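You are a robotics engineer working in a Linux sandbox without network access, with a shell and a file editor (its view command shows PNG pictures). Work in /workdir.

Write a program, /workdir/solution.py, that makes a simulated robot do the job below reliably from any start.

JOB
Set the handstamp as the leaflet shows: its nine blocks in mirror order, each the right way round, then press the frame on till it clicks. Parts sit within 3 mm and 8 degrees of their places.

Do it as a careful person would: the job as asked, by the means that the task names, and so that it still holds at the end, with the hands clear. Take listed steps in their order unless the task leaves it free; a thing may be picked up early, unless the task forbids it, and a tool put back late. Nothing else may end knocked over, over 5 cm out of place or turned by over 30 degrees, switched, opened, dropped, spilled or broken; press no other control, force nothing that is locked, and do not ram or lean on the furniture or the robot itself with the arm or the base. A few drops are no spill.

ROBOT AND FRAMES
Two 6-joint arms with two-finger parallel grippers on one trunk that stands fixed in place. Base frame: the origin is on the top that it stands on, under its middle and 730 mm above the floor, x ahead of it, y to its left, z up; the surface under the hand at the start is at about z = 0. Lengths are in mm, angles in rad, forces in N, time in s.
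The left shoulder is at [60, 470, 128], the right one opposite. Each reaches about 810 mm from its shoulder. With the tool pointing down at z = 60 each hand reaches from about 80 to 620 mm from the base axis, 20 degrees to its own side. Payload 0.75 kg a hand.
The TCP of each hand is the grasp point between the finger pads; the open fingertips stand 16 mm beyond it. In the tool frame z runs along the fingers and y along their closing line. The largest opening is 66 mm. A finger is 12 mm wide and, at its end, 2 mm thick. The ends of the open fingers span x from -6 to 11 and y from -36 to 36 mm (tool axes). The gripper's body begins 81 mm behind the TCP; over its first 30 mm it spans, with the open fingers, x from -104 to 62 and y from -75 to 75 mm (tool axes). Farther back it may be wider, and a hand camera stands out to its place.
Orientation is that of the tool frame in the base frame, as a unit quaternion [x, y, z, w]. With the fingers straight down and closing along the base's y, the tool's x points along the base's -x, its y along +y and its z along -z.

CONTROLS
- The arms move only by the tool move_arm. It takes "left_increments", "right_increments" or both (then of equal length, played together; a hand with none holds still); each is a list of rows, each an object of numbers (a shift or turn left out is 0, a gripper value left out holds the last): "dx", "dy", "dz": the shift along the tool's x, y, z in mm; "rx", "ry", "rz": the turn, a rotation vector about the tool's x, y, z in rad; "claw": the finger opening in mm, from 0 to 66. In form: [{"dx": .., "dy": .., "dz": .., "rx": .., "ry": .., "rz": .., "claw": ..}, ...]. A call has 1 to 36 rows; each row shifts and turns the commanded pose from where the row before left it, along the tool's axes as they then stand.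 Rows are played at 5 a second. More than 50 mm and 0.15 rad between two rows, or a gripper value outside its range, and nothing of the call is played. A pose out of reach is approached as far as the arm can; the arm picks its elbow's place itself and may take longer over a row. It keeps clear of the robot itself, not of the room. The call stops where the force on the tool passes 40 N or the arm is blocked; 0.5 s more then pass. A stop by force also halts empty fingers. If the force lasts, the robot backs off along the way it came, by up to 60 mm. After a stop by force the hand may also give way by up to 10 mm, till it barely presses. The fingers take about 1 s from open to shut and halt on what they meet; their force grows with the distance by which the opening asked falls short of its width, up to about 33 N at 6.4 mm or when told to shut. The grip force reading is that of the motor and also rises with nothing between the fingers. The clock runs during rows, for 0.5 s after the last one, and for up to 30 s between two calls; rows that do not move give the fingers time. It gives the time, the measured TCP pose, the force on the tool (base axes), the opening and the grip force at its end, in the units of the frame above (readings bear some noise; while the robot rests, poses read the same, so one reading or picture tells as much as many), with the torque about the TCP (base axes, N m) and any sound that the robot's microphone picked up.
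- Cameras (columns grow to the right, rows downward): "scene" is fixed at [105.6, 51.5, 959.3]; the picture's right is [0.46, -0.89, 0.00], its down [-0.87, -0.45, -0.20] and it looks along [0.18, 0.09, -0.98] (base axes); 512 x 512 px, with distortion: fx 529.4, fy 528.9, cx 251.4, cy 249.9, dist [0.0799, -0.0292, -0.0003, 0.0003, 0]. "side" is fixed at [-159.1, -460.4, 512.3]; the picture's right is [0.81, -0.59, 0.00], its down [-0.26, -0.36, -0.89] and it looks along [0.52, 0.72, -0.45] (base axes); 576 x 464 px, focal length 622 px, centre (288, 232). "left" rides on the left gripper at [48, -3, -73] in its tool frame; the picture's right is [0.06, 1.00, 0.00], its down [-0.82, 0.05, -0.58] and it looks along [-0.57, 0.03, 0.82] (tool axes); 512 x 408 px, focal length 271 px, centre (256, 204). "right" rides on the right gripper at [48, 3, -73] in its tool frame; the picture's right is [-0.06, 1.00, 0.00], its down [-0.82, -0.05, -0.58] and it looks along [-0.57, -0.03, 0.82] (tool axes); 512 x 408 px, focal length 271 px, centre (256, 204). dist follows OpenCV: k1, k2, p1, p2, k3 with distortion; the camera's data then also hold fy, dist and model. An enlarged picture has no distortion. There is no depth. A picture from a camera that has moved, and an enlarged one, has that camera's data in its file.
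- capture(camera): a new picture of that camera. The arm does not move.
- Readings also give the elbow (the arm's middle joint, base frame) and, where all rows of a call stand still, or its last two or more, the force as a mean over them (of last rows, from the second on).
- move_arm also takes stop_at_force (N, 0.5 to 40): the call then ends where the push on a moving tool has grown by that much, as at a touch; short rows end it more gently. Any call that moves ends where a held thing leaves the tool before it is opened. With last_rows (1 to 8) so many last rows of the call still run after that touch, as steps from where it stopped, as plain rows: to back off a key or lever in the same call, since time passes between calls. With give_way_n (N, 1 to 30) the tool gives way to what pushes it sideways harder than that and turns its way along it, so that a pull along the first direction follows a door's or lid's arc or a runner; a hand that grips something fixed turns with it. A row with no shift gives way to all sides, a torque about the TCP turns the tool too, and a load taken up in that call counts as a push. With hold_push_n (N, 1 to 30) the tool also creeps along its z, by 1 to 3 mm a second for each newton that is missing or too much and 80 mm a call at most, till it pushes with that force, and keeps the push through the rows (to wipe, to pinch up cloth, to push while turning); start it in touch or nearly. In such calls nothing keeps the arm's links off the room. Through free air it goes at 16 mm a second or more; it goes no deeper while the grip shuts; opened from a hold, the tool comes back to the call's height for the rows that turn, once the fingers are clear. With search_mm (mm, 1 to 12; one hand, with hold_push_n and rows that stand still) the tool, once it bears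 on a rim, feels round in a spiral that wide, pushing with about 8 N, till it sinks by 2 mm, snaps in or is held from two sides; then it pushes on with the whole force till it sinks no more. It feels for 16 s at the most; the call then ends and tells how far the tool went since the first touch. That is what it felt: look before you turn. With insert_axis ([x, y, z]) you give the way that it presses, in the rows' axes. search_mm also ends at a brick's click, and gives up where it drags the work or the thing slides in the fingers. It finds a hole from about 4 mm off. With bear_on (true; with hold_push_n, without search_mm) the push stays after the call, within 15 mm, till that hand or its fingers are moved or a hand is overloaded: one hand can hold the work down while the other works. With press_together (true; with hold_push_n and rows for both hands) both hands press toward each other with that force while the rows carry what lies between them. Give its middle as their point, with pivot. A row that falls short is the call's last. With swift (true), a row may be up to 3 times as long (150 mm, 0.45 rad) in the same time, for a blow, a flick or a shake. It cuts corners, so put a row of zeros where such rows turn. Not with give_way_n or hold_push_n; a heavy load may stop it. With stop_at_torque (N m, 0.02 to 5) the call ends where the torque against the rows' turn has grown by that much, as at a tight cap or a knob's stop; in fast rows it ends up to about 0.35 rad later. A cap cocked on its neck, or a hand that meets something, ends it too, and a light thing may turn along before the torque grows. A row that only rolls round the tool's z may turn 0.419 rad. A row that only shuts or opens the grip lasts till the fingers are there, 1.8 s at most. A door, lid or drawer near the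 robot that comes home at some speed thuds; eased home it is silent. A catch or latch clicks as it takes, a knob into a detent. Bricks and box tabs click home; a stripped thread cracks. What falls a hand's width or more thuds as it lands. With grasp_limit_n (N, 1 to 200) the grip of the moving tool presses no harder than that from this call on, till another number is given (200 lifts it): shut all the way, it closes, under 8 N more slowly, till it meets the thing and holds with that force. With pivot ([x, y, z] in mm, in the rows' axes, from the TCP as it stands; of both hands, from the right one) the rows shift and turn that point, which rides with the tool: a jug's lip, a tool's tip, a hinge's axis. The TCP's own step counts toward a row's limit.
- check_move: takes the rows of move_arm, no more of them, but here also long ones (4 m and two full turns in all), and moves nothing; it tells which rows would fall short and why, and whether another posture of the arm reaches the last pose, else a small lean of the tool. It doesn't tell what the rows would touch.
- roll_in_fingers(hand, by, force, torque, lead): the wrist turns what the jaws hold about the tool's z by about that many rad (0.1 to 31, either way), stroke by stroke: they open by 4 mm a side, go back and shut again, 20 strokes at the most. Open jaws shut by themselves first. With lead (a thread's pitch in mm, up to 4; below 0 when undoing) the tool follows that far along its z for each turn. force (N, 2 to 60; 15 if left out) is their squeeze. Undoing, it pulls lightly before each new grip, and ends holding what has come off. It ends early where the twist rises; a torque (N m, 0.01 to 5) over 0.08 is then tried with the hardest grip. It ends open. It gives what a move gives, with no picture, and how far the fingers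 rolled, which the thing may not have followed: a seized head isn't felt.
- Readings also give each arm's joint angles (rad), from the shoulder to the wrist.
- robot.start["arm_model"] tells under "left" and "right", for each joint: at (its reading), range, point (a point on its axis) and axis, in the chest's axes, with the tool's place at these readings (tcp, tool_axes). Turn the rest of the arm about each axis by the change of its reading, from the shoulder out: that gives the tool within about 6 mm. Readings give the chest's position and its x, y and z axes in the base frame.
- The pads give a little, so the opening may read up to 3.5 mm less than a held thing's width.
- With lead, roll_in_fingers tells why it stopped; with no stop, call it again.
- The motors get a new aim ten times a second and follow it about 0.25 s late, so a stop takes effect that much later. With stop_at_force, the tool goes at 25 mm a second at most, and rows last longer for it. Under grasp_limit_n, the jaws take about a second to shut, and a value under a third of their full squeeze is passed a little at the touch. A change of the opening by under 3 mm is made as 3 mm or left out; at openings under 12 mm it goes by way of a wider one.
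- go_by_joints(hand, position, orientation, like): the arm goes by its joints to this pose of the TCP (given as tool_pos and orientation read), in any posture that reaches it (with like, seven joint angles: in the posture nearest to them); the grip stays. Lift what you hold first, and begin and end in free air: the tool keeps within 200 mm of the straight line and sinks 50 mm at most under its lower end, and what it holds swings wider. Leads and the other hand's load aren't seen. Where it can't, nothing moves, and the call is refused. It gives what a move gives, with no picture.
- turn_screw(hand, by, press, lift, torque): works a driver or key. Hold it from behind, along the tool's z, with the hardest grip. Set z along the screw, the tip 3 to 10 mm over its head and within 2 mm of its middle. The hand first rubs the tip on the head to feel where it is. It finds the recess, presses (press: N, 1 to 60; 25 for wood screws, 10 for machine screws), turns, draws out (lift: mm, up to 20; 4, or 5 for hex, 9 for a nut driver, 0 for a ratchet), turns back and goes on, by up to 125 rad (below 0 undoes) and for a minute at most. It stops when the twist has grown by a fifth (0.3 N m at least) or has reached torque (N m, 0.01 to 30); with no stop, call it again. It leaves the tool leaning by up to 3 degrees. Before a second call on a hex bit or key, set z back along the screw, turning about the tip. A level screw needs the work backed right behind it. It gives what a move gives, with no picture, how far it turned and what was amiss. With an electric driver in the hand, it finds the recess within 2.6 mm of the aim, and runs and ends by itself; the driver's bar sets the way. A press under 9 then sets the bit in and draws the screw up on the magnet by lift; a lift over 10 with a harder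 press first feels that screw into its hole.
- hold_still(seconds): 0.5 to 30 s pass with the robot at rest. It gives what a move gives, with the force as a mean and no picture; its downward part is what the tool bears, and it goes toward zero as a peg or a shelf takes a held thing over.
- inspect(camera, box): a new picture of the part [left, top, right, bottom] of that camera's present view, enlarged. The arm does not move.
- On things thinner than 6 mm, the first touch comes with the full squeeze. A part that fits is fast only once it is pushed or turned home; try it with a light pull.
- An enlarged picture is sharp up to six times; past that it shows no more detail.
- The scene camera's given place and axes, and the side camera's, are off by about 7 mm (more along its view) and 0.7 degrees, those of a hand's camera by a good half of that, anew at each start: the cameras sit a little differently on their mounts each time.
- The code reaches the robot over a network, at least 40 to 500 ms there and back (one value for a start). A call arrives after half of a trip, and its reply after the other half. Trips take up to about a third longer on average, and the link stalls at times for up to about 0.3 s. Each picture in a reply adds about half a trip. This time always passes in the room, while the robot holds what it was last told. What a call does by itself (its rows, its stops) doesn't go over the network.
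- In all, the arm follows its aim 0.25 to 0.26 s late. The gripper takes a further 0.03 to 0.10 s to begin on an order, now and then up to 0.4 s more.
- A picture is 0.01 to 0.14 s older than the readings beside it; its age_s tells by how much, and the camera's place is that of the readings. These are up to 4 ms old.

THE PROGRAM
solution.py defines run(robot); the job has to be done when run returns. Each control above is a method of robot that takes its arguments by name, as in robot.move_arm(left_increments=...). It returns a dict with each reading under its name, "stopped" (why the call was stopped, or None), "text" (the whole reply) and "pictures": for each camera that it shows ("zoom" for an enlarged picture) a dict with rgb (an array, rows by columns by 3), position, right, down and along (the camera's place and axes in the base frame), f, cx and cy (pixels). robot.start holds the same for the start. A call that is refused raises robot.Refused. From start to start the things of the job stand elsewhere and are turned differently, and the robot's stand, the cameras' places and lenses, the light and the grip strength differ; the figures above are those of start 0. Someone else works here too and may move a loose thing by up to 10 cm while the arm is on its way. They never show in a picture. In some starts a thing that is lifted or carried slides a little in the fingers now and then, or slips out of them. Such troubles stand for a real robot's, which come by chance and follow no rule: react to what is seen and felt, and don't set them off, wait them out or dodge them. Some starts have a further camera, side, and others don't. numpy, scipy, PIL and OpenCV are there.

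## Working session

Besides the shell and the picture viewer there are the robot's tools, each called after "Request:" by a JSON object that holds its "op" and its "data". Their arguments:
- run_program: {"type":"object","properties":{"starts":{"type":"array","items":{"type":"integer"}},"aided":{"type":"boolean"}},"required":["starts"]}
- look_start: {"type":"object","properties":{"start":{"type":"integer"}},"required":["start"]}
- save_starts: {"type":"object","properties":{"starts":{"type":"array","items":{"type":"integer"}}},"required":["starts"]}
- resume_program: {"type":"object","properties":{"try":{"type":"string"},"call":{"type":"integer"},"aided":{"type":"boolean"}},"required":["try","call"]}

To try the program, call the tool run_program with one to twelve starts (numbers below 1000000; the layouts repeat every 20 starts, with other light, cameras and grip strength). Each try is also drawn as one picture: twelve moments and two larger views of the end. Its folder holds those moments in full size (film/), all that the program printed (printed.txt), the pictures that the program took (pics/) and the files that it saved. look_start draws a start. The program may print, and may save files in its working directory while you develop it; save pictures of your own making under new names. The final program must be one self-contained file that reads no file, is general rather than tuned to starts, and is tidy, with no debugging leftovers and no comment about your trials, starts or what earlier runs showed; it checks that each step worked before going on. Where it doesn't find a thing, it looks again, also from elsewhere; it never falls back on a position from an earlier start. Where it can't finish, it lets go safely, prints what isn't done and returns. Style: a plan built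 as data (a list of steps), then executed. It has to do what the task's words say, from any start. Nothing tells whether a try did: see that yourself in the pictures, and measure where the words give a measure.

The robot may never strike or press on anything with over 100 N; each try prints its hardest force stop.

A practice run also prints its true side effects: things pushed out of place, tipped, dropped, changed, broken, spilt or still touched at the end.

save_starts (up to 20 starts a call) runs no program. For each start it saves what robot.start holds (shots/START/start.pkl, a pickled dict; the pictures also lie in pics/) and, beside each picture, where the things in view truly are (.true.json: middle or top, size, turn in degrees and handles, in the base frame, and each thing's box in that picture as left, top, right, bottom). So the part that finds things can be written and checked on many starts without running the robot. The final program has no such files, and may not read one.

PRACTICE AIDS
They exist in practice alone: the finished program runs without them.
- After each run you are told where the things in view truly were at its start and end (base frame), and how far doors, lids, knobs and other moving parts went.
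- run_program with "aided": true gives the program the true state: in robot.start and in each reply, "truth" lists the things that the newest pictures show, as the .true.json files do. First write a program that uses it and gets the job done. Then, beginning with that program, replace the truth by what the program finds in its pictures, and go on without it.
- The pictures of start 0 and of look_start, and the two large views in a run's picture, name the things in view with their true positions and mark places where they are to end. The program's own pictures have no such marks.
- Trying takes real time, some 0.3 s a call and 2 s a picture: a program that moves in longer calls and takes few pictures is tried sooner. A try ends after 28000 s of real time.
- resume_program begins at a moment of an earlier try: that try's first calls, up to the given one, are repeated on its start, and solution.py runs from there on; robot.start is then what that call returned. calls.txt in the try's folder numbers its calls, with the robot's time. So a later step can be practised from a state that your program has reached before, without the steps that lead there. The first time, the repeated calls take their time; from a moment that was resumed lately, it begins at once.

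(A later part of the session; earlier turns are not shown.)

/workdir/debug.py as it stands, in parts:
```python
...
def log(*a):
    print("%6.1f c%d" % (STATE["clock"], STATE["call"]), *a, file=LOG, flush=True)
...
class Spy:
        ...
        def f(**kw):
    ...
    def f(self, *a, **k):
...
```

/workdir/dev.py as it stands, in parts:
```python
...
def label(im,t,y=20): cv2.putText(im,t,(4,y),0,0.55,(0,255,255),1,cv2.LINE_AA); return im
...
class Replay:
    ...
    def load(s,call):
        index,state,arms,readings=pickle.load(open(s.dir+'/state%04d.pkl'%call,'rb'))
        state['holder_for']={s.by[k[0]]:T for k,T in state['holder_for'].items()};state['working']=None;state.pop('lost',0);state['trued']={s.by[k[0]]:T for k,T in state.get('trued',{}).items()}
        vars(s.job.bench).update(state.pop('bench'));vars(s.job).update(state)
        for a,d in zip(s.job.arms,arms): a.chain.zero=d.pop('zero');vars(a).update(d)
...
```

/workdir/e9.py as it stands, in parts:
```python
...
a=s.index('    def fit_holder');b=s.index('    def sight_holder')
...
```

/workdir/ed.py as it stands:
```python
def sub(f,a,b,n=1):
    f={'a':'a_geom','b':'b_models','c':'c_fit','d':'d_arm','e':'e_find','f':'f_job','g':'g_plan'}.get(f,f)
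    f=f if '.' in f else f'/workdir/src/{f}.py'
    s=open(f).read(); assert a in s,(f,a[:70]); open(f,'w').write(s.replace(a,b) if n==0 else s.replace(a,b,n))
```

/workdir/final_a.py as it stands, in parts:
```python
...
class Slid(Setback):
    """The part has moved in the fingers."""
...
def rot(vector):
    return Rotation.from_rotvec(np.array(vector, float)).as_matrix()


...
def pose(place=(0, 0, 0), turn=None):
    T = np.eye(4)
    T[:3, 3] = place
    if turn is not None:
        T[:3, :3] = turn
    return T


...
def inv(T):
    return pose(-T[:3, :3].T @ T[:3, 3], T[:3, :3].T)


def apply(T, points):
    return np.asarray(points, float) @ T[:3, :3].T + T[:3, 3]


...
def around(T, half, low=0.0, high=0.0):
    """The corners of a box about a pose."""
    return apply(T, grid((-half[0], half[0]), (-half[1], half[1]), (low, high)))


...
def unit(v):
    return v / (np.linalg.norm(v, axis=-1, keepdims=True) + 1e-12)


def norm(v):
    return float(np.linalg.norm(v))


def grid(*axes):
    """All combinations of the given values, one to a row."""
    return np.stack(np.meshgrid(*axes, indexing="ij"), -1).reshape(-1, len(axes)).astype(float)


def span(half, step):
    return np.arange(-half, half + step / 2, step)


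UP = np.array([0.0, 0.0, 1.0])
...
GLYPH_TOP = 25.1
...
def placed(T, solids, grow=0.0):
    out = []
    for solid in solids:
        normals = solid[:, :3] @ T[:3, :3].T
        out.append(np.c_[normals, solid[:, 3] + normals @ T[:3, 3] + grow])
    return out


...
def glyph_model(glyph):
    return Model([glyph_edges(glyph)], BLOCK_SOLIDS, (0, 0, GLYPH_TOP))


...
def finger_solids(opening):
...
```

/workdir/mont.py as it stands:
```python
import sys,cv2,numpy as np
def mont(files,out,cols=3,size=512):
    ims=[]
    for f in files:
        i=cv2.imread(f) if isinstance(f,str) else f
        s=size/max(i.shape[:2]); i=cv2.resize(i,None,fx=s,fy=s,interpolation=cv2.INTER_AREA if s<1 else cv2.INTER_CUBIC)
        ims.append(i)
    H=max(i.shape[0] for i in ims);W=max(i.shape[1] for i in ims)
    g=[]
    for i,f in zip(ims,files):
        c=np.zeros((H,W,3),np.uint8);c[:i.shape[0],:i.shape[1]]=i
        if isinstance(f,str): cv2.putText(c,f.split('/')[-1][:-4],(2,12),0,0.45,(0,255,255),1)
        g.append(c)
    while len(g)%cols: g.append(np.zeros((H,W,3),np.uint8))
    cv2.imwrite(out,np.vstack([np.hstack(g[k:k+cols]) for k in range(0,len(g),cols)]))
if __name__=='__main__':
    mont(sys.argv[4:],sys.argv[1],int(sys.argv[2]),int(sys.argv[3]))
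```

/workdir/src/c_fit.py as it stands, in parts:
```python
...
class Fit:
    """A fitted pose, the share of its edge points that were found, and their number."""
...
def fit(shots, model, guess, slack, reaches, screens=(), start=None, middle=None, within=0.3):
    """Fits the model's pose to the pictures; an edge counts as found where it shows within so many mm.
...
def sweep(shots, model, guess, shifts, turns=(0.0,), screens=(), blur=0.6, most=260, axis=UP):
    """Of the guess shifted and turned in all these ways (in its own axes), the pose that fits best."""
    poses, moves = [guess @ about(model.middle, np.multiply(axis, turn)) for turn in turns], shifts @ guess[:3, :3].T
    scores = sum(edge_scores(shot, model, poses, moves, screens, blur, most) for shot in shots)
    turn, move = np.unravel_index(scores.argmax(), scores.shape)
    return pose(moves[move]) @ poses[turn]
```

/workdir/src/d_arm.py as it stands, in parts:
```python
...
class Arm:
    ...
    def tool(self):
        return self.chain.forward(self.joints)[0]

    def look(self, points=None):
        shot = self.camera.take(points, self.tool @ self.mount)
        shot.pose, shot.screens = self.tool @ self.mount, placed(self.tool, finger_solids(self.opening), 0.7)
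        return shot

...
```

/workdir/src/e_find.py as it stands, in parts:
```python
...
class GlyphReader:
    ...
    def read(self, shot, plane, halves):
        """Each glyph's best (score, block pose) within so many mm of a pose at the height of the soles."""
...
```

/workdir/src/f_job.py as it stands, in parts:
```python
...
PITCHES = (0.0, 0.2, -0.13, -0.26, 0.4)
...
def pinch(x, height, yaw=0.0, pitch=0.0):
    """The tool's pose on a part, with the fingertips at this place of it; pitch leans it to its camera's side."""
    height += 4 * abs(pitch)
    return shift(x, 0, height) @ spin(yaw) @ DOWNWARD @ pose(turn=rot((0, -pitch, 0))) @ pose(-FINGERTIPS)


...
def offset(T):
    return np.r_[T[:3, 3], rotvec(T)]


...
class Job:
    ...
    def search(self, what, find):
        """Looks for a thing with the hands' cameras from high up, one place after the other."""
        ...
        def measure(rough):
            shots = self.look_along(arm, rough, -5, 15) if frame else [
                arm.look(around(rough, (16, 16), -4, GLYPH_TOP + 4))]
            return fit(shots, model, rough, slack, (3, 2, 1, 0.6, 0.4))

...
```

View /workdir/v/a.png

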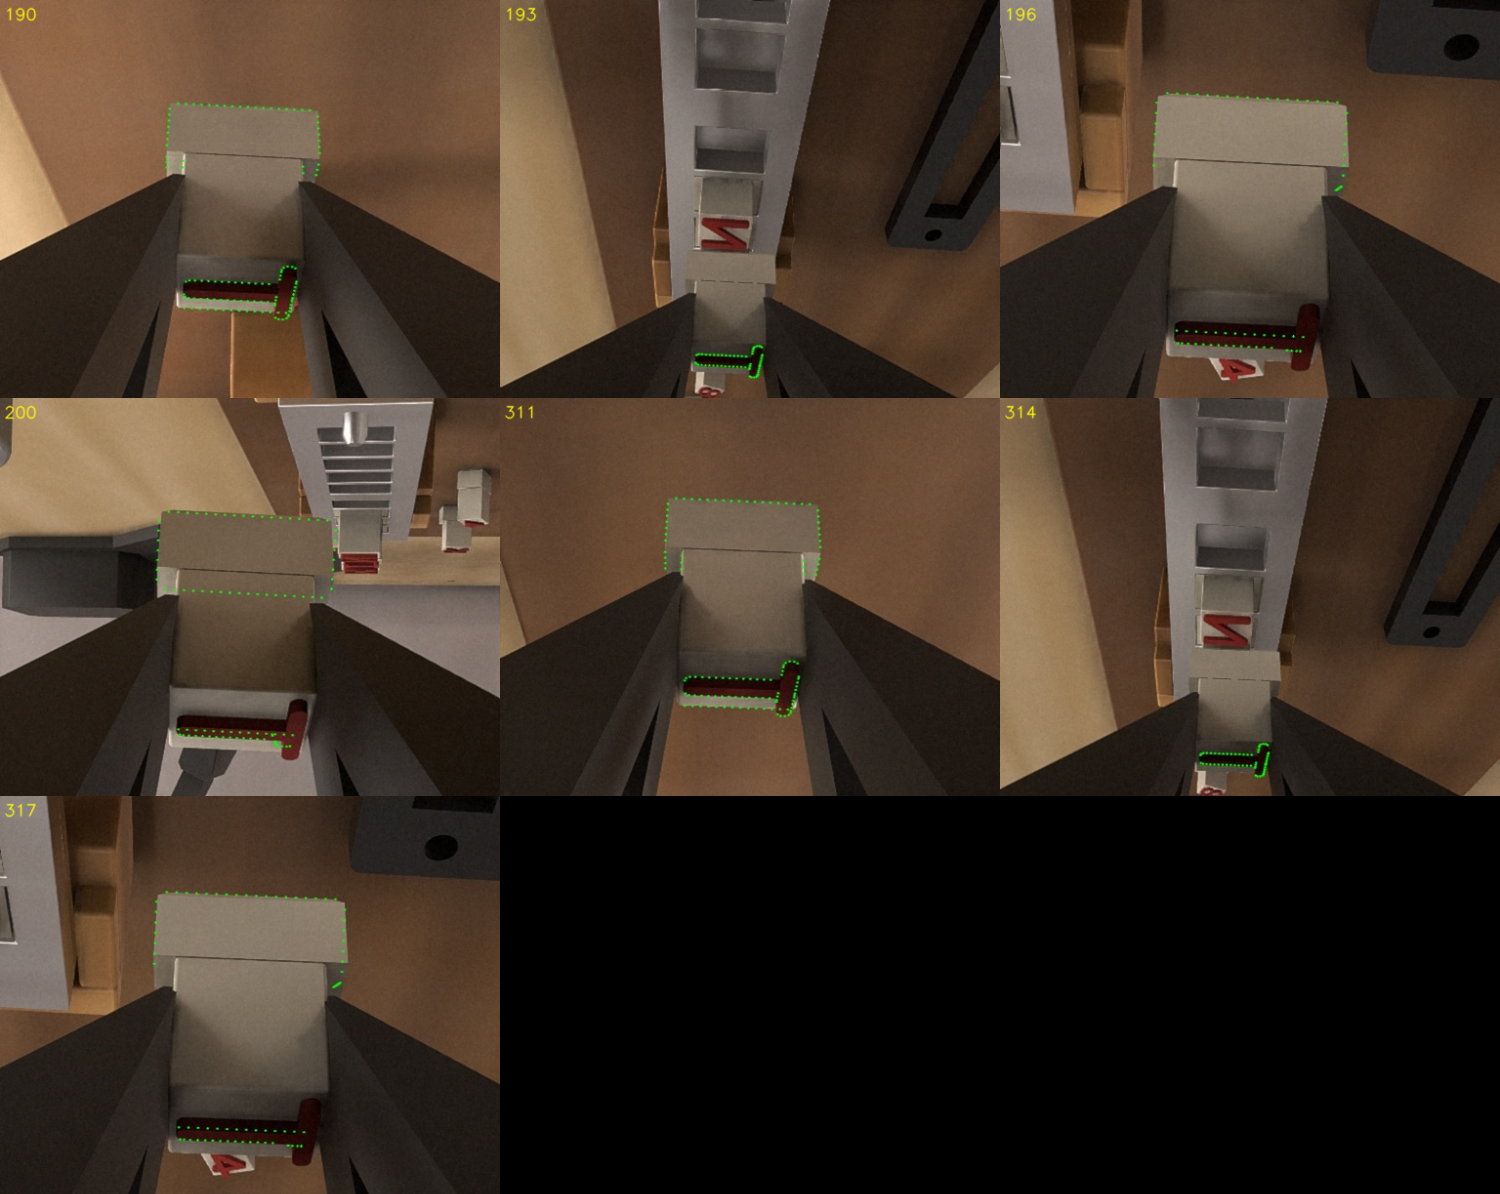

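```bash
cd /workdir && cat > t_sl.py <<'EOF'
import glob,re,numpy as np
np.set_printoptions(precision=1,suppress=True,linewidth=200)
for d in sorted(glob.glob('runs/02[4-9]*')+glob.glob('runs/03[0-9]*')):
    try: L=open(d+'/log.txt').read().splitlines()
    except Exception: continue
    prev=None;alarm=''
    for l in L:
        if 'moved in the fingers' in l: alarm=re.sub(r'.*SETBACK \w+ ','',l).replace(' has moved in the fingers','')[:40]
        m=re.search(r'c(\d+) +gauge (\w)( True)? held \[(.*?)\](.*)',l)
        if m:
            h=np.array(m[4].split(),float)
            if m[3]: print(d[5:],m[1],alarm,'pitch %.0f'%prev[4],(h-prev)[[0,2,4]],m[5].replace('measure:',''))
            prev=h
        m=re.search(r'sight_window.* held \[(.*?)\]',l)
        if m: prev=np.array(m[1].split(),float)
EOF
python3 t_sl.py
```

```text
024_start103 178 block N t_pocket:0.74/0.74/62 pitch -0 [ 0.   2.6 -0.3]  0.92/0.98/133
024_start103 385 block 3 t_pocket:0.79/0.79/66 pitch 0 [0.1 2.4 0.1]  0.92/1.00/140
024_start104 553 the frame t_window:0.99/0.00/748 pitch -9 [-0.1 -0.   3.4]  0.98/0.00/800
024_start106 263 block 2 t_pocket:0.90/0.90/75 pitch 0 [ 0.1  1.9 -0.1]  0.91/1.00/137
024_start106 385 the frame t_window:1.00/0.00/863 pitch -0 [ 0.   0.4 -3.1]  0.99/0.00/784
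024_start117 397 the frame t_window:0.99/0.00/456 pitch 2 [-0.1  0.   3.2]  0.98/0.00/761
024_start118 91 block I t_pocket:0.97/0.97/60 pitch 0 [ 0.   2.4 -0.2]  0.97/1.00/112
024_start130 198 block T t_pocket:0.97/0.97/56 pitch -11 [-0.1  1.9 -0.3]  0.99/1.00/117
024_start130 264 block 7 t_pocket:1.00/1.00/62 pitch 0 [ 0.1  1.1 -0.1]  0.97/1.00/125
024_start130 303 block 2 t_pocket:0.99/0.99/82 pitch 1 [ 0.3  0.7 -0.1]  0.91/1.00/128
024_start131 223 block 7 t_pocket:0.77/0.77/48 pitch -23 [-0.1  2.8 -0.7]  0.99/0.98/135
027_start140 65 block M t_pocket:0.68/0.68/55 pitch 0 [ 0.   2.3 -0.2]  0.90/0.99/129
027_start140 274 block 2 t_pocket:0.93/0.93/77 pitch 0 [-0.   1.4 -0. ]  0.91/1.00/135
027_start141 526 the frame t_window:0.67/0.00/410 pitch 2 [ 0.3 -0.7  6.5]  0.96/0.00/741
027_start141 558 the frame t_window:0.87/0.00/476 pitch 9 [0.6 0.2 3.4]  0.96/0.00/719
027_start142 325 block 8 t_pocket:1.00/1.00/92 pitch 15 [-0.1  2.2  0.9]  1.00/1.00/131
027_start144 528 the frame t_window:1.00/0.00/750 pitch -12 [ 0.1  0.  -1.9]  1.00/0.00/838
027_start147 76 block M t_pocket:0.86/0.86/70 pitch -11 [0.1 0.9 0.1]  0.97/0.95/131
027_start147 113 block I t_pocket:1.00/1.00/62 pitch 0 [-0.1  1.3 -0.2]  1.00/1.00/121
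027_start147 246 block 7 t_pocket:0.98/0.98/61 pitch 0 [0.2 1.4 0. ]  0.98/1.00/120
027_start147 454 the frame t_window:0.92/0.00/617 pitch 1 [-0.1  0.1  2. ]  0.96/0.00/738
027_start148 434 the frame t_window:1.00/0.00/550 pitch -0 [ 0.   0.2 -2.4]  1.00/0.00/662
028_start101 217 block M t_pocket:0.85/0.85/69 pitch 0 [ 0.1  2.1 -0.4]  0.91/1.00/127
031_start103 229 block M t_pocket:0.64/0.64/52 pitch -11 [ 0.2  2.5 -0.1]  0.91/0.94/141
031_start105 166 block M t_pocket:0.77/0.77/62 pitch -0 [ 0.1  2.4 -0.4]  0.91/0.95/135
032_start152 68 block M t_pocket:0.72/0.72/58 pitch -23 [-0.1  2.4 -0.4]  0.87/0.85/129
032_start152 140 block N t_pocket:0.74/0.74/62 pitch 0 [ 0.1  3.  -0.1]  0.93/1.00/147
032_start152 280 block 2 t_pocket:0.65/0.65/54 pitch 0 [ 0.1  5.8 -0.9]  0.99/1.00/152
032_start152 313 block 3 t_pocket:0.71/0.71/60 pitch 0 [ 0.2  3.8 -0.2]  1.00/1.00/158
032_start153 492 the frame t_window:0.92/0.00/529 pitch 1 [-0.2  0.1  3.6]  1.00/0.00/762
032_start153 535 the frame t_window:0.90/0.00/561 pitch 4 [-0.2  0.1  3.3]  0.98/0.00/742
032_start154 441 the frame t_window:0.98/0.00/594 pitch -0 [-0.2  0.1  2.6]  1.00/0.00/798
032_start155 155 block N t_pocket:0.69/0.69/58 pitch -0 [ 0.   4.5 -0.2]  0.94/1.00/154
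032_start155 167 block N t_pocket:0.90/0.90/76 pitch -0 [ 0.   1.5 -0. ]  0.95/1.00/162
032_start155 323 block 7 t_pocket:1.00/1.00/62 pitch 0 [0.1 0.9 0.1]  1.00/1.00/130
032_start155 364 block 2 t_pocket:1.00/1.00/83 pitch 0 [ 0.   1.3 -0. ]  1.00/1.00/146
032_start156 460 the frame t_window:0.82/0.00/434 pitch 2 [-0.2  0.   3.2]  1.00/0.00/754
032_start158 65 block M t_pocket:0.80/0.80/65 pitch -11 [-0.1  1.5 -0.4]  0.90/0.95/131
032_start158 98 block I t_pocket:1.00/1.00/62 pitch 0 [ 0.1  1.2 -0.2]  1.00/1.00/128
032_start158 138 block N t_pocket:0.95/0.95/80 pitch 0 [ 0.1  1.6 -0.3]  0.97/1.00/145
032_start158 426 the frame t_window:0.85/0.00/407 pitch 1 [-0.   0.   2.4]  0.99/0.00/766
032_start160 149 block N t_pocket:1.00/1.00/84 pitch 7 [-0.1  1.2  0.3]  1.00/1.00/138
032_start160 388 block 8 t_pocket:0.58/0.58/53 pitch -24 [ 0.2  1.3 -0.5]  0.92/0.99/147
032_start160 393 block 8 t_pocket:0.72/0.72/66 pitch -24 [-0.   0.   0.1]  0.88/0.98/141
034_start1006 106 block I t_pocket:0.95/0.95/59 pitch -11 [ 0.1  1.2 -0.7]  0.98/1.00/125
034_start1006 202 block 4 t_pocket:0.93/0.93/55 pitch -0 [0.2 1.8 0. ]  0.99/1.00/116
034_start1006 296 block 3 t_pocket:1.00/1.00/84 pitch 0 [ 0.   1.2 -0.1]  0.99/1.00/145
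034_start604 95 block M t_pocket:0.94/0.94/76 pitch 15 [-0.   2.5  1.3]  0.98/1.00/147
035_start24 203 block T t_pocket:0.86/0.86/50 pitch -23 [ 0.1  2.1 -0.6]  0.98/0.98/130
035_start24 302 block 4 t_pocket:0.69/0.69/41 pitch -23 [ 0.2  2.3 -0.6]  0.95/0.95/119
035_start24 375 block 2 t_pocket:0.72/0.72/60 pitch -11 [ 0.   2.5 -0.7]  0.98/1.00/142
035_start24 579 the frame t_window:0.99/0.00/816 pitch -13 [ 0.2 -0.  -2.6]  0.99/0.00/950
035_start39 162 block T t_pocket:0.79/0.79/46 pitch -24 [ 0.4 -0.1 -0.5]  0.90/1.00/110
035_start39 172 block T t_pocket:0.66/0.66/38 pitch -24 [0. 0. 0.]  0.90/0.98/110
035_start39 177 block T t_pocket:0.74/0.74/43 pitch -24 [-0.  0. -0.]  0.91/0.98/111
035_start39 182 block T t_pocket:0.76/0.76/44 pitch -24 [-0.   0.  -0.1]  0.92/0.98/112
035_start39 191 block T t_pocket:0.64/0.64/37 pitch -24 [0.  0.  0.1]  0.92/1.00/112
035_start39 325 block 7 t_pocket:0.82/0.82/51 pitch -11 [ 0.1  1.2 -0.3]  0.98/1.00/114
035_start39 397 block 3 t_pocket:0.71/0.71/60 pitch -11 [-0.1  1.7 -0.4]  0.97/0.99/143
035_start604 164 block N t_pocket:0.89/0.89/75 pitch 15 [ 0.5  2.6 -0.9]  0.99/1.00/141
035_start604 282 block T t_pocket:0.98/0.98/57 pitch -23 [ 0.3  1.  -1.2]  0.95/0.98/118
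035_start604 491 block 2 t_pocket:0.71/0.71/54 pitch -24 [-1.1  3.3  1.7]  0.98/1.00/144
035_start604 529 block 3 t_pocket:0.87/0.87/67 pitch 0 [ 0.   2.6 -0.1]  1.00/1.00/151
035_start79 196 block T t_pocket:0.69/0.69/40 pitch -23 [ -7.3   0.3 -34.6]  0.85/0.89/55
035_start79 317 block T t_pocket:0.71/0.71/41 pitch -22 [ -7.7   1.2 -35.5]  0.86/0.94/56
```

```bash
cd /workdir && for s in 604 24 64; do echo == $s; grep -n -B14 "does not line up" runs/035_start$s/log.txt | grep -v "sight_block\|grip\|sink" | cut -c1-210; done; grep "plan_block" runs/035_start{604,24,44,64}/log.txt | cut -c1-110 | awk '{print $1,$5,$6,$7,$8,$9,$10,$11,$12}' | grep True | tr '\n' ';' | sed 's/runs.035_//g;s/.log.txt//g' | cut -c1-2500
```

```text
== 604
98- 293.8 c157   gauge r held [-1.06  0.05 12.36  0.17 15.26  0.08] measure:1.00/1.00/131
99- 293.8 c157 > seat_block r N
100- 301.7 c159 KEY right hand out of reach, approached as far as the arm can row 18 (row 18: the arm would meet the robot's body; short by 5.0 mm and 0.087 rad)
101- 302.7 c161 SETBACK sight_pocket block N has moved in the fingers t_pocket:0.89/0.89/75
102- 305.3 c164   gauge r True held [-0.57  0.07 14.96  0.28 14.4   0.26] measure:0.99/1.00/141
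103- 308.9 c165 KEY right hand out of reach, approached as far as the arm can row 7 (row 7: the arm would meet the robot's body; short by 3.0 mm and 0.035 rad)
104- 309.9 c167   sight_pocket r 6 off [13.19 19.09 44.53  0.24 -3.51  4.32] H [ 35.67 156.24  60.61   5.07   0.01  -0.64] t_pocket:1.00/1.00/84 t_pocket:1.00/0.00/243
105- 314.7 c169   approach 20 miss [11.58 -3.39 -0.17  0.12  0.14 -1.92] 
106- 314.7 c170   sight_pocket r 3 off [ 3.    7.73 19.84 -4.42  0.07 -1.71] H [ 35.93 158.12  61.51   5.34  -0.09  -0.85] t_pocket:1.00/1.00/84 t_pocket:1.00/0.00/196
107- 319.4 c172   approach 10 miss [10.14 -1.46  0.95  0.26 -0.08 -1.38] 
108- 319.4 c173   sight_pocket r 0 off [ 0.88  7.97  4.86 -4.5   0.42 -1.38] H [ 36.27 159.16  60.96   5.91  -0.41  -0.85] t_pocket:1.00/1.00/84 t_pocket:0.99/0.00/193
109: 319.4 c173 SETBACK seat_block the part does not line up with its place 
--
198- 577.9 c317   approach miss [ 1.17 -0.53 -0.08 -0.12 -0.17 -0.15] 
202- 586.2 c322   gauge r held [ 0.61  0.04 13.57  0.23 14.84  0.02] measure:1.00/1.00/137
203- 586.2 c322 > seat_block r 4
204- 596.5 c324 KEY right hand out of reach, approached as far as the arm can row 31 (row 31: the arm would meet the robot's body; short by 4.0 mm and 0.07 rad)
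205- 597.5 c326   sight_pocket r 6 off [23.7  14.3  45.41  1.86 -5.22 13.3 ] H [  0.43 165.5   60.93   4.77  -0.85  -0.02] t_pocket:1.00/1.00/59 t_pocket:0.97/0.00/311
206- 602.2 c328   approach 20 miss [ 9.87 -1.14  1.16 -0.08  0.13 -1.14] 
207- 602.2 c329   sight_pocket r 3 off [ 0.51  7.81 20.35 -5.22 -0.41 -1.14] H [  0.63 165.87  62.41   5.84  -0.59   0.06] t_pocket:1.00/1.00/59 t_pocket:1.00/0.00/237
208- 607.0 c331   approach 10 miss [10.31 -2.86  0.98  0.03 -0.21 -1.19] 
209- 607.0 c332   sight_pocket r 0 off [ 2.5   9.08  4.47 -4.04 -0.28 -1.13] H [  0.82 165.76  62.22   6.07  -0.36   0.04] t_pocket:1.00/1.00/59 t_pocket:1.00/0.00/236
210: 607.0 c332 SETBACK seat_block the part does not line up with its place 
== 24
151- 375.2 c232   approach miss [ 0.24 -0.71 -0.75 -0.13 -0.21 -0.09] 
155- 382.3 c237   gauge r held [ 0.11  0.05 13.1   0.2  15.06  0.09] measure:1.00/1.00/134
156- 382.3 c237 > seat_block r 4
157- 391.3 c239 KEY right hand out of reach, approached as far as the arm can row 29 (row 29: the arm would meet the robot's body; short by 4.0 mm and 0.052 rad)
158- 392.1 c241   sight_pocket r 6 off [28.14 19.32 47.61  3.59 -5.29 16.29] H [ -1.15 152.78  60.15   2.5   -0.08  -1.17] t_pocket:1.00/1.00/59 t_pocket:1.00/0.00/261
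159- 396.1 c243   approach 20 miss [13.06 -2.6   0.1   0.05 -0.03 -1.47] 
160- 396.1 c244   sight_pocket r 3 off [ 2.14  9.43 19.32 -3.73 -0.38 -1.28] H [ -1.11 155.31  61.39   2.25   0.26  -1.35] t_pocket:1.00/1.00/59 t_pocket:1.00/0.00/249
161- 400.0 c246   approach 10 miss [ 6.38 -2.24 -0.41  0.18  0.07 -0.93] 
162- 400.0 c247   sight_pocket r 0 off [ 1.56  4.84  3.54 -4.86 -0.03 -0.73] H [ -0.6  156.41  60.94   3.04   0.36  -1.57] t_pocket:1.00/1.00/59 t_pocket:1.00/0.00/232
163: 400.0 c247 SETBACK seat_block the part does not line up with its place 
== 64
170- 420.0 c260   approach 10 miss [ 3.99 -0.62 -1.07 -0.05  0.14 -0.37] 
171- 420.0 c261   sight_pocket r 0 off [ 0.53  3.89  2.31 -4.03 -0.04 -0.39] H [ -2.97 157.29  61.07   2.43   0.29  -0.18] t_pocket:1.00/1.00/59 t_pocket:1.00/0.00/224
172- 424.1 c263   approach 10 miss [ 1.41 -0.74  0.8  -0.11 -0.01 -0.1 ] 
173- 424.1 c264   sight_pocket r 0 off [ 0.89  1.72  4.05 -4.46 -0.12 -0.14] H [ -3.08 157.11  61.27   2.89   0.28  -0.16] t_pocket:1.00/1.00/59 t_pocket:1.00/0.00/220
174- 427.9 c266   approach 10 miss [ 4.2  -1.29 -0.55 -0.28 -0.06 -0.62] 
175- 427.9 c267   sight_pocket r 0 off [ 1.33  4.15  2.83 -3.65 -0.33 -0.61] H [ -3.   157.2   61.16   2.6    0.31  -0.19] t_pocket:1.00/1.00/59 t_pocket:1.00/0.00/229
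176- 431.8 c269   approach 10 miss [ 2.13 -0.65  0.64  0.25 -0.11 -0.6 ] 
177- 431.8 c270   sight_pocket r 0 off [ 0.42  2.41  4.24 -4.13  0.21 -0.61] H [ -2.92 157.13  61.03   2.84   0.33  -0.2 ] t_pocket:1.00/1.00/59 t_pocket:1.00/0.00/222
178- 435.6 c272   approach 10 miss [ 4.45 -0.27  0.46 -0.22  0.06 -0.49] 
179- 435.6 c273   sight_pocket r 0 off [ 0.58  4.31  3.56 -3.8  -0.23 -0.55] H [ -3.14 157.25  61.22   2.57   0.32  -0.15] t_pocket:1.00/1.00/59 t_pocket:1.00/0.00/223
180- 439.5 c275   approach 10 miss [ 2.21 -0.43 -1.08  0.13 -0.01 -0.31] 
181- 439.5 c276   sight_pocket r 0 off [ 0.23  2.36  2.6  -4.25  0.18 -0.25] H [ -3.   157.11  61.01   2.83   0.25  -0.24] t_pocket:1.00/1.00/59 t_pocket:1.00/0.00/222
182- 443.4 c278   approach 10 miss [ 4.65 -0.29  0.71  0.04  0.08 -0.41] 
183- 443.4 c279   sight_pocket r 0 off [ 0.21  4.65  3.83 -3.77 -0.02 -0.46] H [ -2.96 157.18  61.2    2.51   0.29  -0.21] t_pocket:1.00/1.00/59 t_pocket:1.00/0.00/221
184: 443.4 c279 SETBACK seat_block the part does not line up with its place 
start604: M right [13.04 14.9 0. ] True clear;start604: I right [13.04 14.9 0. ] True clear;start604: N right [13.04 14.9 0. ] True clear;start604: N right [12.52 7.45 0. ] True clear;start604: T left [ 13.6 -22.92 0. ] True;start604: 4 right [13.04 14.9 0. ] True clear;start604: 4 left [ 13.6 -22.92 0. ] True;start604: 7 left [ 13.6 -22.92 0. ] True;start604: 2 left [ 13.6 -22.92 0. ] True;start604: 3 left [17. 0. 0.] True clear 2.8;start604:1052.7 left [ 12.8 -11.46 0. ] True clear;start24: M right [13.04 14.9 0. ] True clear;start24: I right [13.04 14.9 0. ] True clear;start24: N right [13.04 14.9 0. ] True clear;start24: T left [ 13.6 -22.92 0. ] True;start24: 4 right [13.04 14.9 0. ] True clear;start24: 4 left [ 13.6 -22.92 0. ] True;start24: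 7 left [ 12.8 -11.46 0. ] True;start24: 2 left [ 12.8 -11.46 0. ] True;start24: 3 left [ 12.8 -11.46 0. ] True;start24: 8 left [12. 0. 0.] True clear 14.5;start44: M right [13.04 14.9 0. ] True clear;start44: I right [13.04 14.9 0. ] True clear;start44: N right [13.04 14.9 0. ] True clear;start44: T left [ 13.6 -22.92 0. ] True;start44: 4 right [13.04 14.9 0. ] True clear;start44: 7 left [ 12.8 -11.46 0. ] True;start44: 2 left [ 12.8 -11.46 0. ] True;start44: 3 left [17.52 7.45 0. ] True clear;start44: 8 left [ 12.8 -11.46 0. ] True;start64: M right [13.04 14.9 0. ] True clear;start64: I right [13.04 14.9 0. ] True clear;start64: N right [13.04 14.9 0. ] True clear;start64: T left [ 13.6 -22.92 0. ] True;start64: 4 right [13.04 14.9 0. ] True clear;start64: 4 left [ 13.6 -22.92 0. ] True;start64: 7 left [12. 0. 0.] True clear 9.6;start64: 2 left [ 12.8 -11.46 0. ] True;start64: 3 left [ 12.8 -11.46 0. ] True;start64: 8 left [12. 0. 0.] True clear 14.5;
```

```bash
cd /workdir && python3 - <<'EOF'
from dev import *
ims=[label(cv2.imread('runs/%s/f%04d.jpg'%c),str(c)) for c in (('035_start604',167),('035_start604',173),('035_start604',332),('035_start24',247),('034_start604',100),('034_start604',107)) if os.path.exists('runs/%s/f%04d.jpg'%c)]
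mont(ims,'v/a.png',3,600)
EOF
grep sight_pocket runs/034_start604/log.txt | cut -c1-200;  grep "sight_pocket r" runs/035_start604/log.txt | cut -c1-170 | head -24
```

```text
 174.2 c92 SETBACK sight_pocket block M has moved in the fingers t_pocket:0.94/0.94/76
 180.4 c97   sight_pocket r 6 off [-1.04  0.83 45.68 -1.46 -0.1   0.65] H [ 65.9  161.79  60.8    2.45  -0.08  -0.51] t_pocket:1.00/1.00/81 t_pocket:1.00/0.00/239
 185.1 c100   sight_pocket r 3 off [-3.31 -2.12 20.99 -0.51  0.27 -0.03] H [ 68.65 162.94  60.17   2.84   0.11  -0.63] t_pocket:1.00/1.00/81 t_pocket:0.84/0.00/178
 189.9 c103   sight_pocket r 0 off [ 1.85 -1.98  3.27 -0.83 -0.26  0.34] H [ 67.51 163.87  60.22   3.72   0.38  -0.76] t_pocket:1.00/1.00/81 t_pocket:0.94/0.00/211
 196.6 c107   sight_pocket r 0 off [ 0.15  0.25  3.2  -1.72 -0.38  0.16] H [ 67.28 163.45  60.63   5.38   0.74  -0.86] t_pocket:1.00/1.00/81 t_pocket:0.98/0.00/215
 199.2 c109   sight_pocket r 0 off [-0.06 -0.18 -4.42 -2.12 -0.72 -0.01] H [ 67.33 163.71  60.22   5.84   1.04  -0.88] t_pocket:1.00/1.00/81 t_pocket:0.94/0.00/186
 169.3 c87   sight_pocket r 6 off [-2.04  1.16 49.03 -1.48 -0.08  0.68] H [ 66.68 157.73  60.49   2.3   -0.2   -0.55] t_pocket:1.00/1.00/81 t_pocket:1.00/0.00/241
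 174.0 c90   sight_pocket r 3 off [-1.45 -3.55 21.28 -1.12 -0.49  0.27] H [ 67.56 159.75  59.42   2.3    0.34  -0.78] t_pocket:1.00/1.00/81 t_pocket:0.89/0.00/218
 178.7 c93   sight_pocket r 0 off [-0.94 -2.31  4.07 -0.24  0.03  0.34] H [ 67.97 160.86  59.29   2.37   0.51  -0.95] t_pocket:1.00/1.00/81 t_pocket:0.90/0.00/186
 183.3 c96   sight_pocket r 0 off [-0.19  0.08  4.04 -0.76 -0.19 -0.02] H [ 67.79 160.74  59.53   2.98   0.81  -0.96] t_pocket:1.00/1.00/81 t_pocket:0.90/0.00/179
 186.0 c98   sight_pocket r 0 off [-0.02 -0.2  -4.64 -1.05 -0.39  0.05] H [ 67.82 161.12  59.64   3.41   0.96  -1.08] t_pocket:1.00/1.00/81 t_pocket:0.91/0.00/180
 229.1 c120   sight_pocket r 6 off [ 3.1  12.15 43.82 -0.81 -0.01 -1.26] H [ 51.01 157.88  60.54   3.97   0.81  -0.5 ] t_pocket:1.00/1.00/62 t_pocket:0.96/0.00/225
 233.8 c123   sight_pocket r 3 off [ 1.02 -2.09 21.39 -4.44  0.16  0.09] H [ 51.59 159.45  59.94   4.58   0.52  -0.73] t_pocket:1.00/1.00/62 t_pocket:1.00/0.00/216
 238.5 c126   sight_pocket r 0 off [-0.08 -2.55  3.54 -4.16  0.38 -0.06] H [ 51.69 160.7   59.92   4.97   0.15  -0.84] t_pocket:1.00/1.00/62 t_pocket:0.98/0.00/197
 243.2 c129   sight_pocket r 0 off [-0.09  0.77  2.51 -3.01 -0.02 -0.38] H [ 51.94 160.52  60.02   4.56   0.06  -0.69] t_pocket:1.00/1.00/62 t_pocket:0.99/0.00/177
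 249.9 c133   sight_pocket r 0 off [-0.61 -1.03  4.96 -3.38  0.01  0.32] H [ 51.85 160.42  59.81   4.74   0.06  -0.78] t_pocket:1.00/1.00/62 t_pocket:0.98/0.00/180
 254.6 c136   sight_pocket r 0 off [ 0.9  -0.24  2.92 -3.22  0.02 -0.08] H [ 51.9  160.35  60.12   4.54  -0.16  -0.78] t_pocket:1.00/1.00/62 t_pocket:1.00/0.00/201
 259.3 c139   sight_pocket r 0 off [-0.27  0.13  4.16 -3.49  0.15  0.04] H [ 52.18 160.08  60.13   4.94  -0.26  -0.69] t_pocket:1.00/1.00/62 t_pocket:0.97/0.00/187
 262.0 c141   sight_pocket r 0 off [ 0.03 -0.31 -5.07 -3.48  0.07  0.51] H [ 52.05 160.4   59.87   5.    -0.14  -1.09] t_pocket:1.00/1.00/62 t_pocket:0.96/0.00/169
 309.9 c167   sight_pocket r 6 off [13.19 19.09 44.53  0.24 -3.51  4.32] H [ 35.67 156.24  60.61   5.07   0.01  -0.64] t_pocket:1.00/1.00/84 t_pocket:1.00/0.00/243
 314.7 c170   sight_pocket r 3 off [ 3.    7.73 19.84 -4.42  0.07 -1.71] H [ 35.93 158.12  61.51   5.34  -0.09  -0.85] t_pocket:1.00/1.00/84 t_pocket:1.00/0.00/196
 319.4 c173   sight_pocket r 0 off [ 0.88  7.97  4.86 -4.5   0.42 -1.38] H [ 36.27 159.16  60.96   5.91  -0.41  -0.85] t_pocket:1.00/1.00/84 t_pocket:0.99/0.00/193
 415.6 c230   sight_pocket r 6 off [ 1.94  1.68 46.06 -1.33  0.37 -0.15] H [ 38.12 165.65  61.03   1.91  -0.91  -0.06] t_pocket:1.00/1.00/84 t_pocket:0.99/0.00/234
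 420.4 c233   sight_pocket r 3 off [ 0.51 -1.02 20.68 -2.89  0.56  0.19] H [ 38.17 166.09  61.14   2.61  -1.36  -0.06] t_pocket:1.00/1.00/84 t_pocket:0.99/0.00/193
 425.1 c236   sight_pocket r 0 off [-1.08 -1.15  2.74 -2.87  0.04  0.02] H [ 38.58 166.03  61.18   3.14  -1.49   0.03] t_pocket:1.00/1.00/84 t_pocket:0.99/0.00/155
 429.8 c239   sight_pocket r 0 off [ 0.08 -0.24  2.69 -3.08  0.4  -0.02] H [ 38.35 165.91  61.62   3.46  -1.83   0.03] t_pocket:1.00/1.00/84 t_pocket:0.98/0.00/169
 432.2 c241   sight_pocket r 0 off [ 0.23 -0.06 -2.93 -3.35  0.99 -0.04] H [ 38.19 166.07  61.73   3.78  -2.13   0.02] t_pocket:0.99/0.99/83 t_pocket:0.97/0.00/166
 597.5 c326   sight_pocket r 6 off [23.7  14.3  45.41  1.86 -5.22 13.3 ] H [  0.43 165.5   60.93   4.77  -0.85  -0.02] t_pocket:1.00/1.00/59 t_pocket:0.97/0.00/311
 602.2 c329   sight_pocket r 3 off [ 0.51  7.81 20.35 -5.22 -0.41 -1.14] H [  0.63 165.87  62.41   5.84  -0.59   0.06] t_pocket:1.00/1.00/59 t_pocket:1.00/0.00/237
 607.0 c332   sight_pocket r 0 off [ 2.5   9.08  4.47 -4.04 -0.28 -1.13] H [  0.82 165.76  62.22   6.07  -0.36   0.04] t_pocket:1.00/1.00/59 t_pocket:1.00/0.00/236
```

View /workdir/v/a.png

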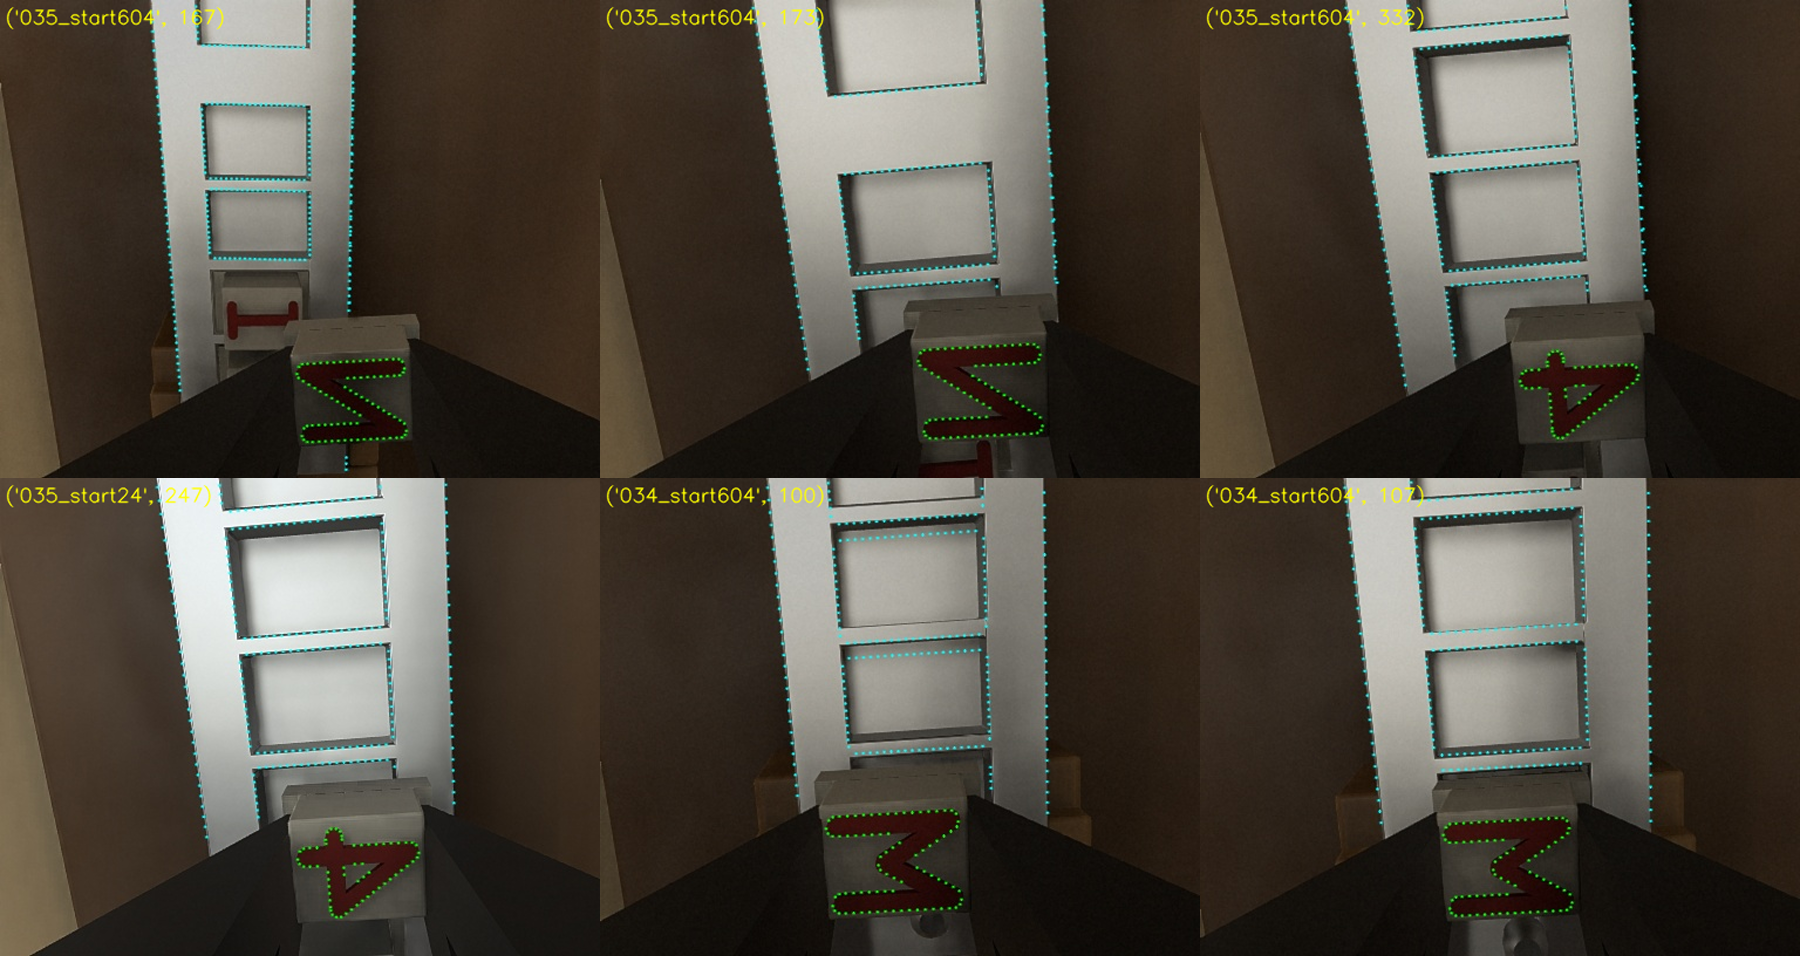

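```bash
cd /workdir && cat > t_fa.py <<'EOF'
from dev import *
import re,multiprocessing as mp
def one(d):
    out=[]
    P=Replay(d[5:]);calls=sorted(int(f[-8:-4]) for f in glob.glob(P.dir+'/state*.pkl'));g=None;held=None;loaded=None
    for l in open(d+'/log.txt'):
        m=re.search(r'> seat_block \w (\w)',l)
        if m: g=m[1]
        m=re.search(r'gauge (\w)( True)? held \[(.*?)\]',l)
        if m:
            h=np.array(m[3].split(),float);held=inv(pose(h[:3],rot(np.radians(h[3:])))@pinch(0,0))
        m=re.search(r'c(\d+) +(SETBACK )?sight_pocket',l)
        if m and 'find the pocket' not in l:
            c=int(m[1]);s=max(k for k in calls if k<=c-1)
            if s!=loaded: P.load(s);loaded=s
            shot,arm=P.shot(c);block=arm.tool@held
            shot.screens=placed(arm.tool,finger_solids(arm.opening),0.7)
            F=fit([shot],glyph_model(g),block,(3,3,.01,.001,.001,.001),(3,1.5,.8,.5))
            dv=(F.pose-block)[:3,3];ray=unit(apply(block,(0,0,GLYPH_TOP))-shot.eye)
            out.append((d[5:],c,g,round(h[4]),bool(m[2]),round(F.red,2),round(norm(dv),2),round(norm(np.cross(dv,ray)),2),(block[:3,:3].T@dv)[:2].round(2)))
    return out
ds=sorted(glob.glob('runs/035*')+glob.glob('runs/032*'))
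with mp.Pool(4) as p: O=sum(p.map(one,ds),[])
pickle.dump(O,open('hc/fa.pkl','wb'))
for lo,hi in ((-30,-18),(-18,-6),(-6,4),(4,20)):
    A=np.array([o[5:8] for o in O if lo<o[3]<=hi and not o[4]])
    print(lo,hi,len(A),'red',np.percentile(A[:,0],[0,5,50]),'d',np.percentile(A[:,1],[50,95,100]),'perp',np.percentile(A[:,2],[50,95,100]))
for o in O:
    if o[4]: print(o)
EOF
python3 t_fa.py
```

```text
-30 -18 109 red [0.73 0.79 0.95] d [0.13 0.3  0.45] perp [0.08 0.18 0.25]
-18 -6 126 red [0.76 0.86 0.94] d [0.06 0.15 0.26] perp [0.05 0.12 0.18]
-6 4 555 red [0.82 0.93 1.  ] d [0.05 0.13 0.2 ] perp [0.05 0.12 0.18]
4 20 169 red [0.99 1.   1.  ] d [0.05 0.12 0.15] perp [0.05 0.12 0.15]
('032_start152', 65, 'M', -23, True, np.float64(0.72), 3.06, 1.79, array([-3.01, -0.52]))
('032_start152', 137, 'N', 0, True, np.float64(0.74), 1.67, 1.44, array([-1.67, -0.03]))
('032_start152', 277, '2', 0, True, np.float64(0.65), 1.94, 1.68, array([-1.91, -0.33]))
('032_start152', 310, '3', 0, True, np.float64(0.71), 1.91, 1.67, array([-1.91, -0.09]))
('032_start155', 152, 'N', 0, True, np.float64(0.69), 2.25, 1.96, array([-2.24, -0.16]))
('032_start155', 163, 'N', 0, True, np.float64(0.9), 0.83, 0.73, array([-0.82, -0.13]))
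('032_start155', 319, '7', 0, True, np.float64(1.0), 0.64, 0.56, array([-0.63, -0.08]))
('032_start155', 361, '2', 0, True, np.float64(1.0), 0.72, 0.63, array([-0.72, -0.04]))
('032_start158', 62, 'M', -11, True, np.float64(0.8), 1.2, 0.88, array([-1.2 , -0.14]))
('032_start158', 95, 'I', 0, True, np.float64(1.0), 0.67, 0.58, array([-0.67,  0.06]))
('032_start158', 135, 'N', 0, True, np.float64(0.95), 0.89, 0.76, array([-0.88,  0.13]))
('032_start160', 146, 'N', 7, True, np.float64(1.0), 0.5, 0.46, array([-0.5 ,  0.05]))
('032_start160', 385, '8', -24, True, np.float64(0.58), 2.02, 1.11, array([-2.01, -0.15]))
('032_start160', 390, '8', -24, True, np.float64(0.72), 0.51, 0.28, array([-0.51,  0.  ]))
('035_start24', 200, 'T', -23, True, np.float64(0.86), 2.85, 1.72, array([-2.82, -0.45]))
('035_start24', 298, '4', -23, True, np.float64(0.69), 2.96, 1.72, array([-2.96,  0.05]))
('035_start24', 372, '2', -11, True, np.float64(0.72), 1.79, 1.34, array([-1.77, -0.27]))
('035_start39', 159, 'T', -24, True, np.float64(0.79), 0.52, 0.3, array([-0.52,  0.07]))
('035_start39', 168, 'T', -24, True, np.float64(0.66), 0.49, 0.29, array([-0.48,  0.09]))
('035_start39', 174, 'T', -24, True, np.float64(0.74), 0.51, 0.28, array([-0.51,  0.  ]))
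('035_start39', 179, 'T', -24, True, np.float64(0.76), 0.46, 0.25, array([-0.46,  0.01]))
('035_start39', 187, 'T', -24, True, np.float64(0.64), 0.52, 0.32, array([-0.5 ,  0.14]))
('035_start39', 322, '7', -11, True, np.float64(0.82), 1.13, 0.81, array([-1.1 , -0.25]))
('035_start39', 394, '3', -11, True, np.float64(0.73), 0.97, 0.7, array([-0.96, -0.05]))
('035_start5010', 64, 'M', -23, True, np.float64(0.59), 2.58, 1.47, array([-2.49, -0.66]))
('035_start604', 161, 'N', 15, True, np.float64(0.89), 0.96, 0.92, array([-0.95,  0.16]))
('035_start604', 278, 'T', -23, True, np.float64(0.98), 1.75, 0.98, array([-1.72, -0.36]))
('035_start604', 488, '2', -24, True, np.float64(0.71), 3.68, 2.05, array([-3.64, -0.57]))
('035_start604', 526, '3', 0, True, np.float64(0.88), 1.37, 1.19, array([-1.34, -0.31]))
('035_start79', 193, 'T', -23, True, np.float64(0.69), 0.57, 0.3, array([-0.57, -0.04]))
('035_start79', 314, 'T', -22, True, np.float64(0.69), 0.46, 0.25, array([-0.46,  0.  ]))
```

```bash
cd /workdir && grep -n -A12 "has moved" runs/035_start5010/log.txt | cut -c1-200 | head -30; cat > e13.py <<'EOF'
from ed import sub
sub('f','''        seen = Fit(guess) if slid else measure(guess)
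        if seen.found < 0.8:
            shot = arm.look(None if frame else around(guess, (22, 22), -10, GLYPH_TOP + 8))
            rough = sweep([shot], model, guess, grid(span(9, 0.6), [0], span(9, 0.6)) @ inv(self.held)[:3, :3].T,
                          span(0.5, 0.025 if frame else 0.05), axis=closing)
            seen = max(seen, measure(rough), key=lambda f: f.found)
        if seen.found < (0.68 if seen.red > 0.85 else 0.78):
''','''        seen, shifts = measure(guess), grid(span(9, 0.6), [0], span(9, 0.6)) @ inv(self.held)[:3, :3].T
        for turns, surer in ((span(0.15 if frame else 0.05, 0.025), 0), (span(0.5, 0.025 if frame else 0.05), 0.05)):
            if seen.found < 0.8 or slid and not surer:
                shot = arm.look(None if frame else around(guess, (22, 22), -10, GLYPH_TOP + 8))
                other = measure(sweep([shot], model, guess, shifts, turns, axis=closing))
                seen = other if other.found > seen.found + surer and other.count > 70 else seen
        if seen.found < (0.68 if seen.red > 0.85 else 0.78):
''')
sub('f','''        if seen.red < 0.6 or norm((seen.pose - block)[:3, 3]) > 0.45:
            raise Slid(f"block {self.load} has moved in the fingers")
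''','''        sight = unit(apply(inv(block), shot.eye) - GLYPH_TOP * UP)
        if seen.red < 0.5 or norm(np.cross(offset(inv(block) @ seen.pose)[:3], sight)) > 0.42:
            raise Slid(f"block {self.load} has moved in the fingers")
        # The holder's roll shows the better, the more aslant the camera looks along it.
        slack = (4, 4, 4, np.clip(0.1 * sight[0] ** 2, 0.002, 0.02), 0.01, 0.03)
''')
sub('f','''            other = fit([shot], model, holder, (4, 4, 4, 0.02, 0.01, 0.03), (2, 1.2, 0.7, 0.5),
                        screens, start, (x, 0, 0))
''','''            other = fit([shot], model, holder, slack, (2, 1.2, 0.7, 0.5), screens, start, (x, 0, 0))
''')
EOF
PYTHONPATH=. python3 e13.py; python3 - <<'EOF'
from dev import *
m=pose((45,-3,-70));
for p in PITCHES:
    e=apply(pinch(0,12,0,p),(45,0,-69))-GLYPH_TOP*UP;print(p,unit(e)[0].round(2),(0.1*unit(e)[0]**2).round(4))
ims=[label(cv2.imread('runs/035_start5010/f%04d.jpg'%c),str(c)) for c in range(58,75) if os.path.exists('runs/035_start5010/f%04d.jpg'%c)]
mont(ims,'v/a.png',3,500)
EOF
```

```text
33: 109.4 c64 SETBACK sight_pocket block M has moved in the fingers t_pocket:0.59/0.59/47
34- 111.5 c67 SETBACK gauge the part is not held as it should be measure:0.63/0.58/87
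35- 111.5 c67 > let_go
36- 111.5 c67   free_spot M [283.42  -0.71 -88.98] 
37- 111.5 c67 > put_down l
38- 115.0 c69   gauge l held [ -0.75  -0.02  15.96  -0.26 -22.47  -0.26] measure:0.87/0.91/129
39- 122.1 c72   approach miss [-0.29  0.07 -0.39  0.06  0.12  0.17] 
40- 123.8 c73   sink 3 [284.25  15.41  51.22] F [0.4, -0.2, 1.6] 
41- 125.7 c74   sink 3 [284.37  15.7   48.  ] F [0.9, -1.6, 1.7] 
42- 127.4 c75   sink 3 [284.87  15.98  46.  ] F [0.8, 0.0, 2.0] 
43- 129.0 c76   sink 3 [284.84  15.42  43.11] F [1.0, -0.9, 2.5] 
44- 130.8 c77   sink 3 [285.16  15.2   41.78] F [0.7, 0.0, 6.7] 
45- 132.5 c78   sink 3 [285.45  14.49  41.78] F [0.1, 1.1, 8.0] 
0.0 -0.5 0.0254
0.2 -0.68 0.0462
-0.13 -0.37 0.0136
-0.26 -0.23 0.0051
0.4 -0.82 0.067
```

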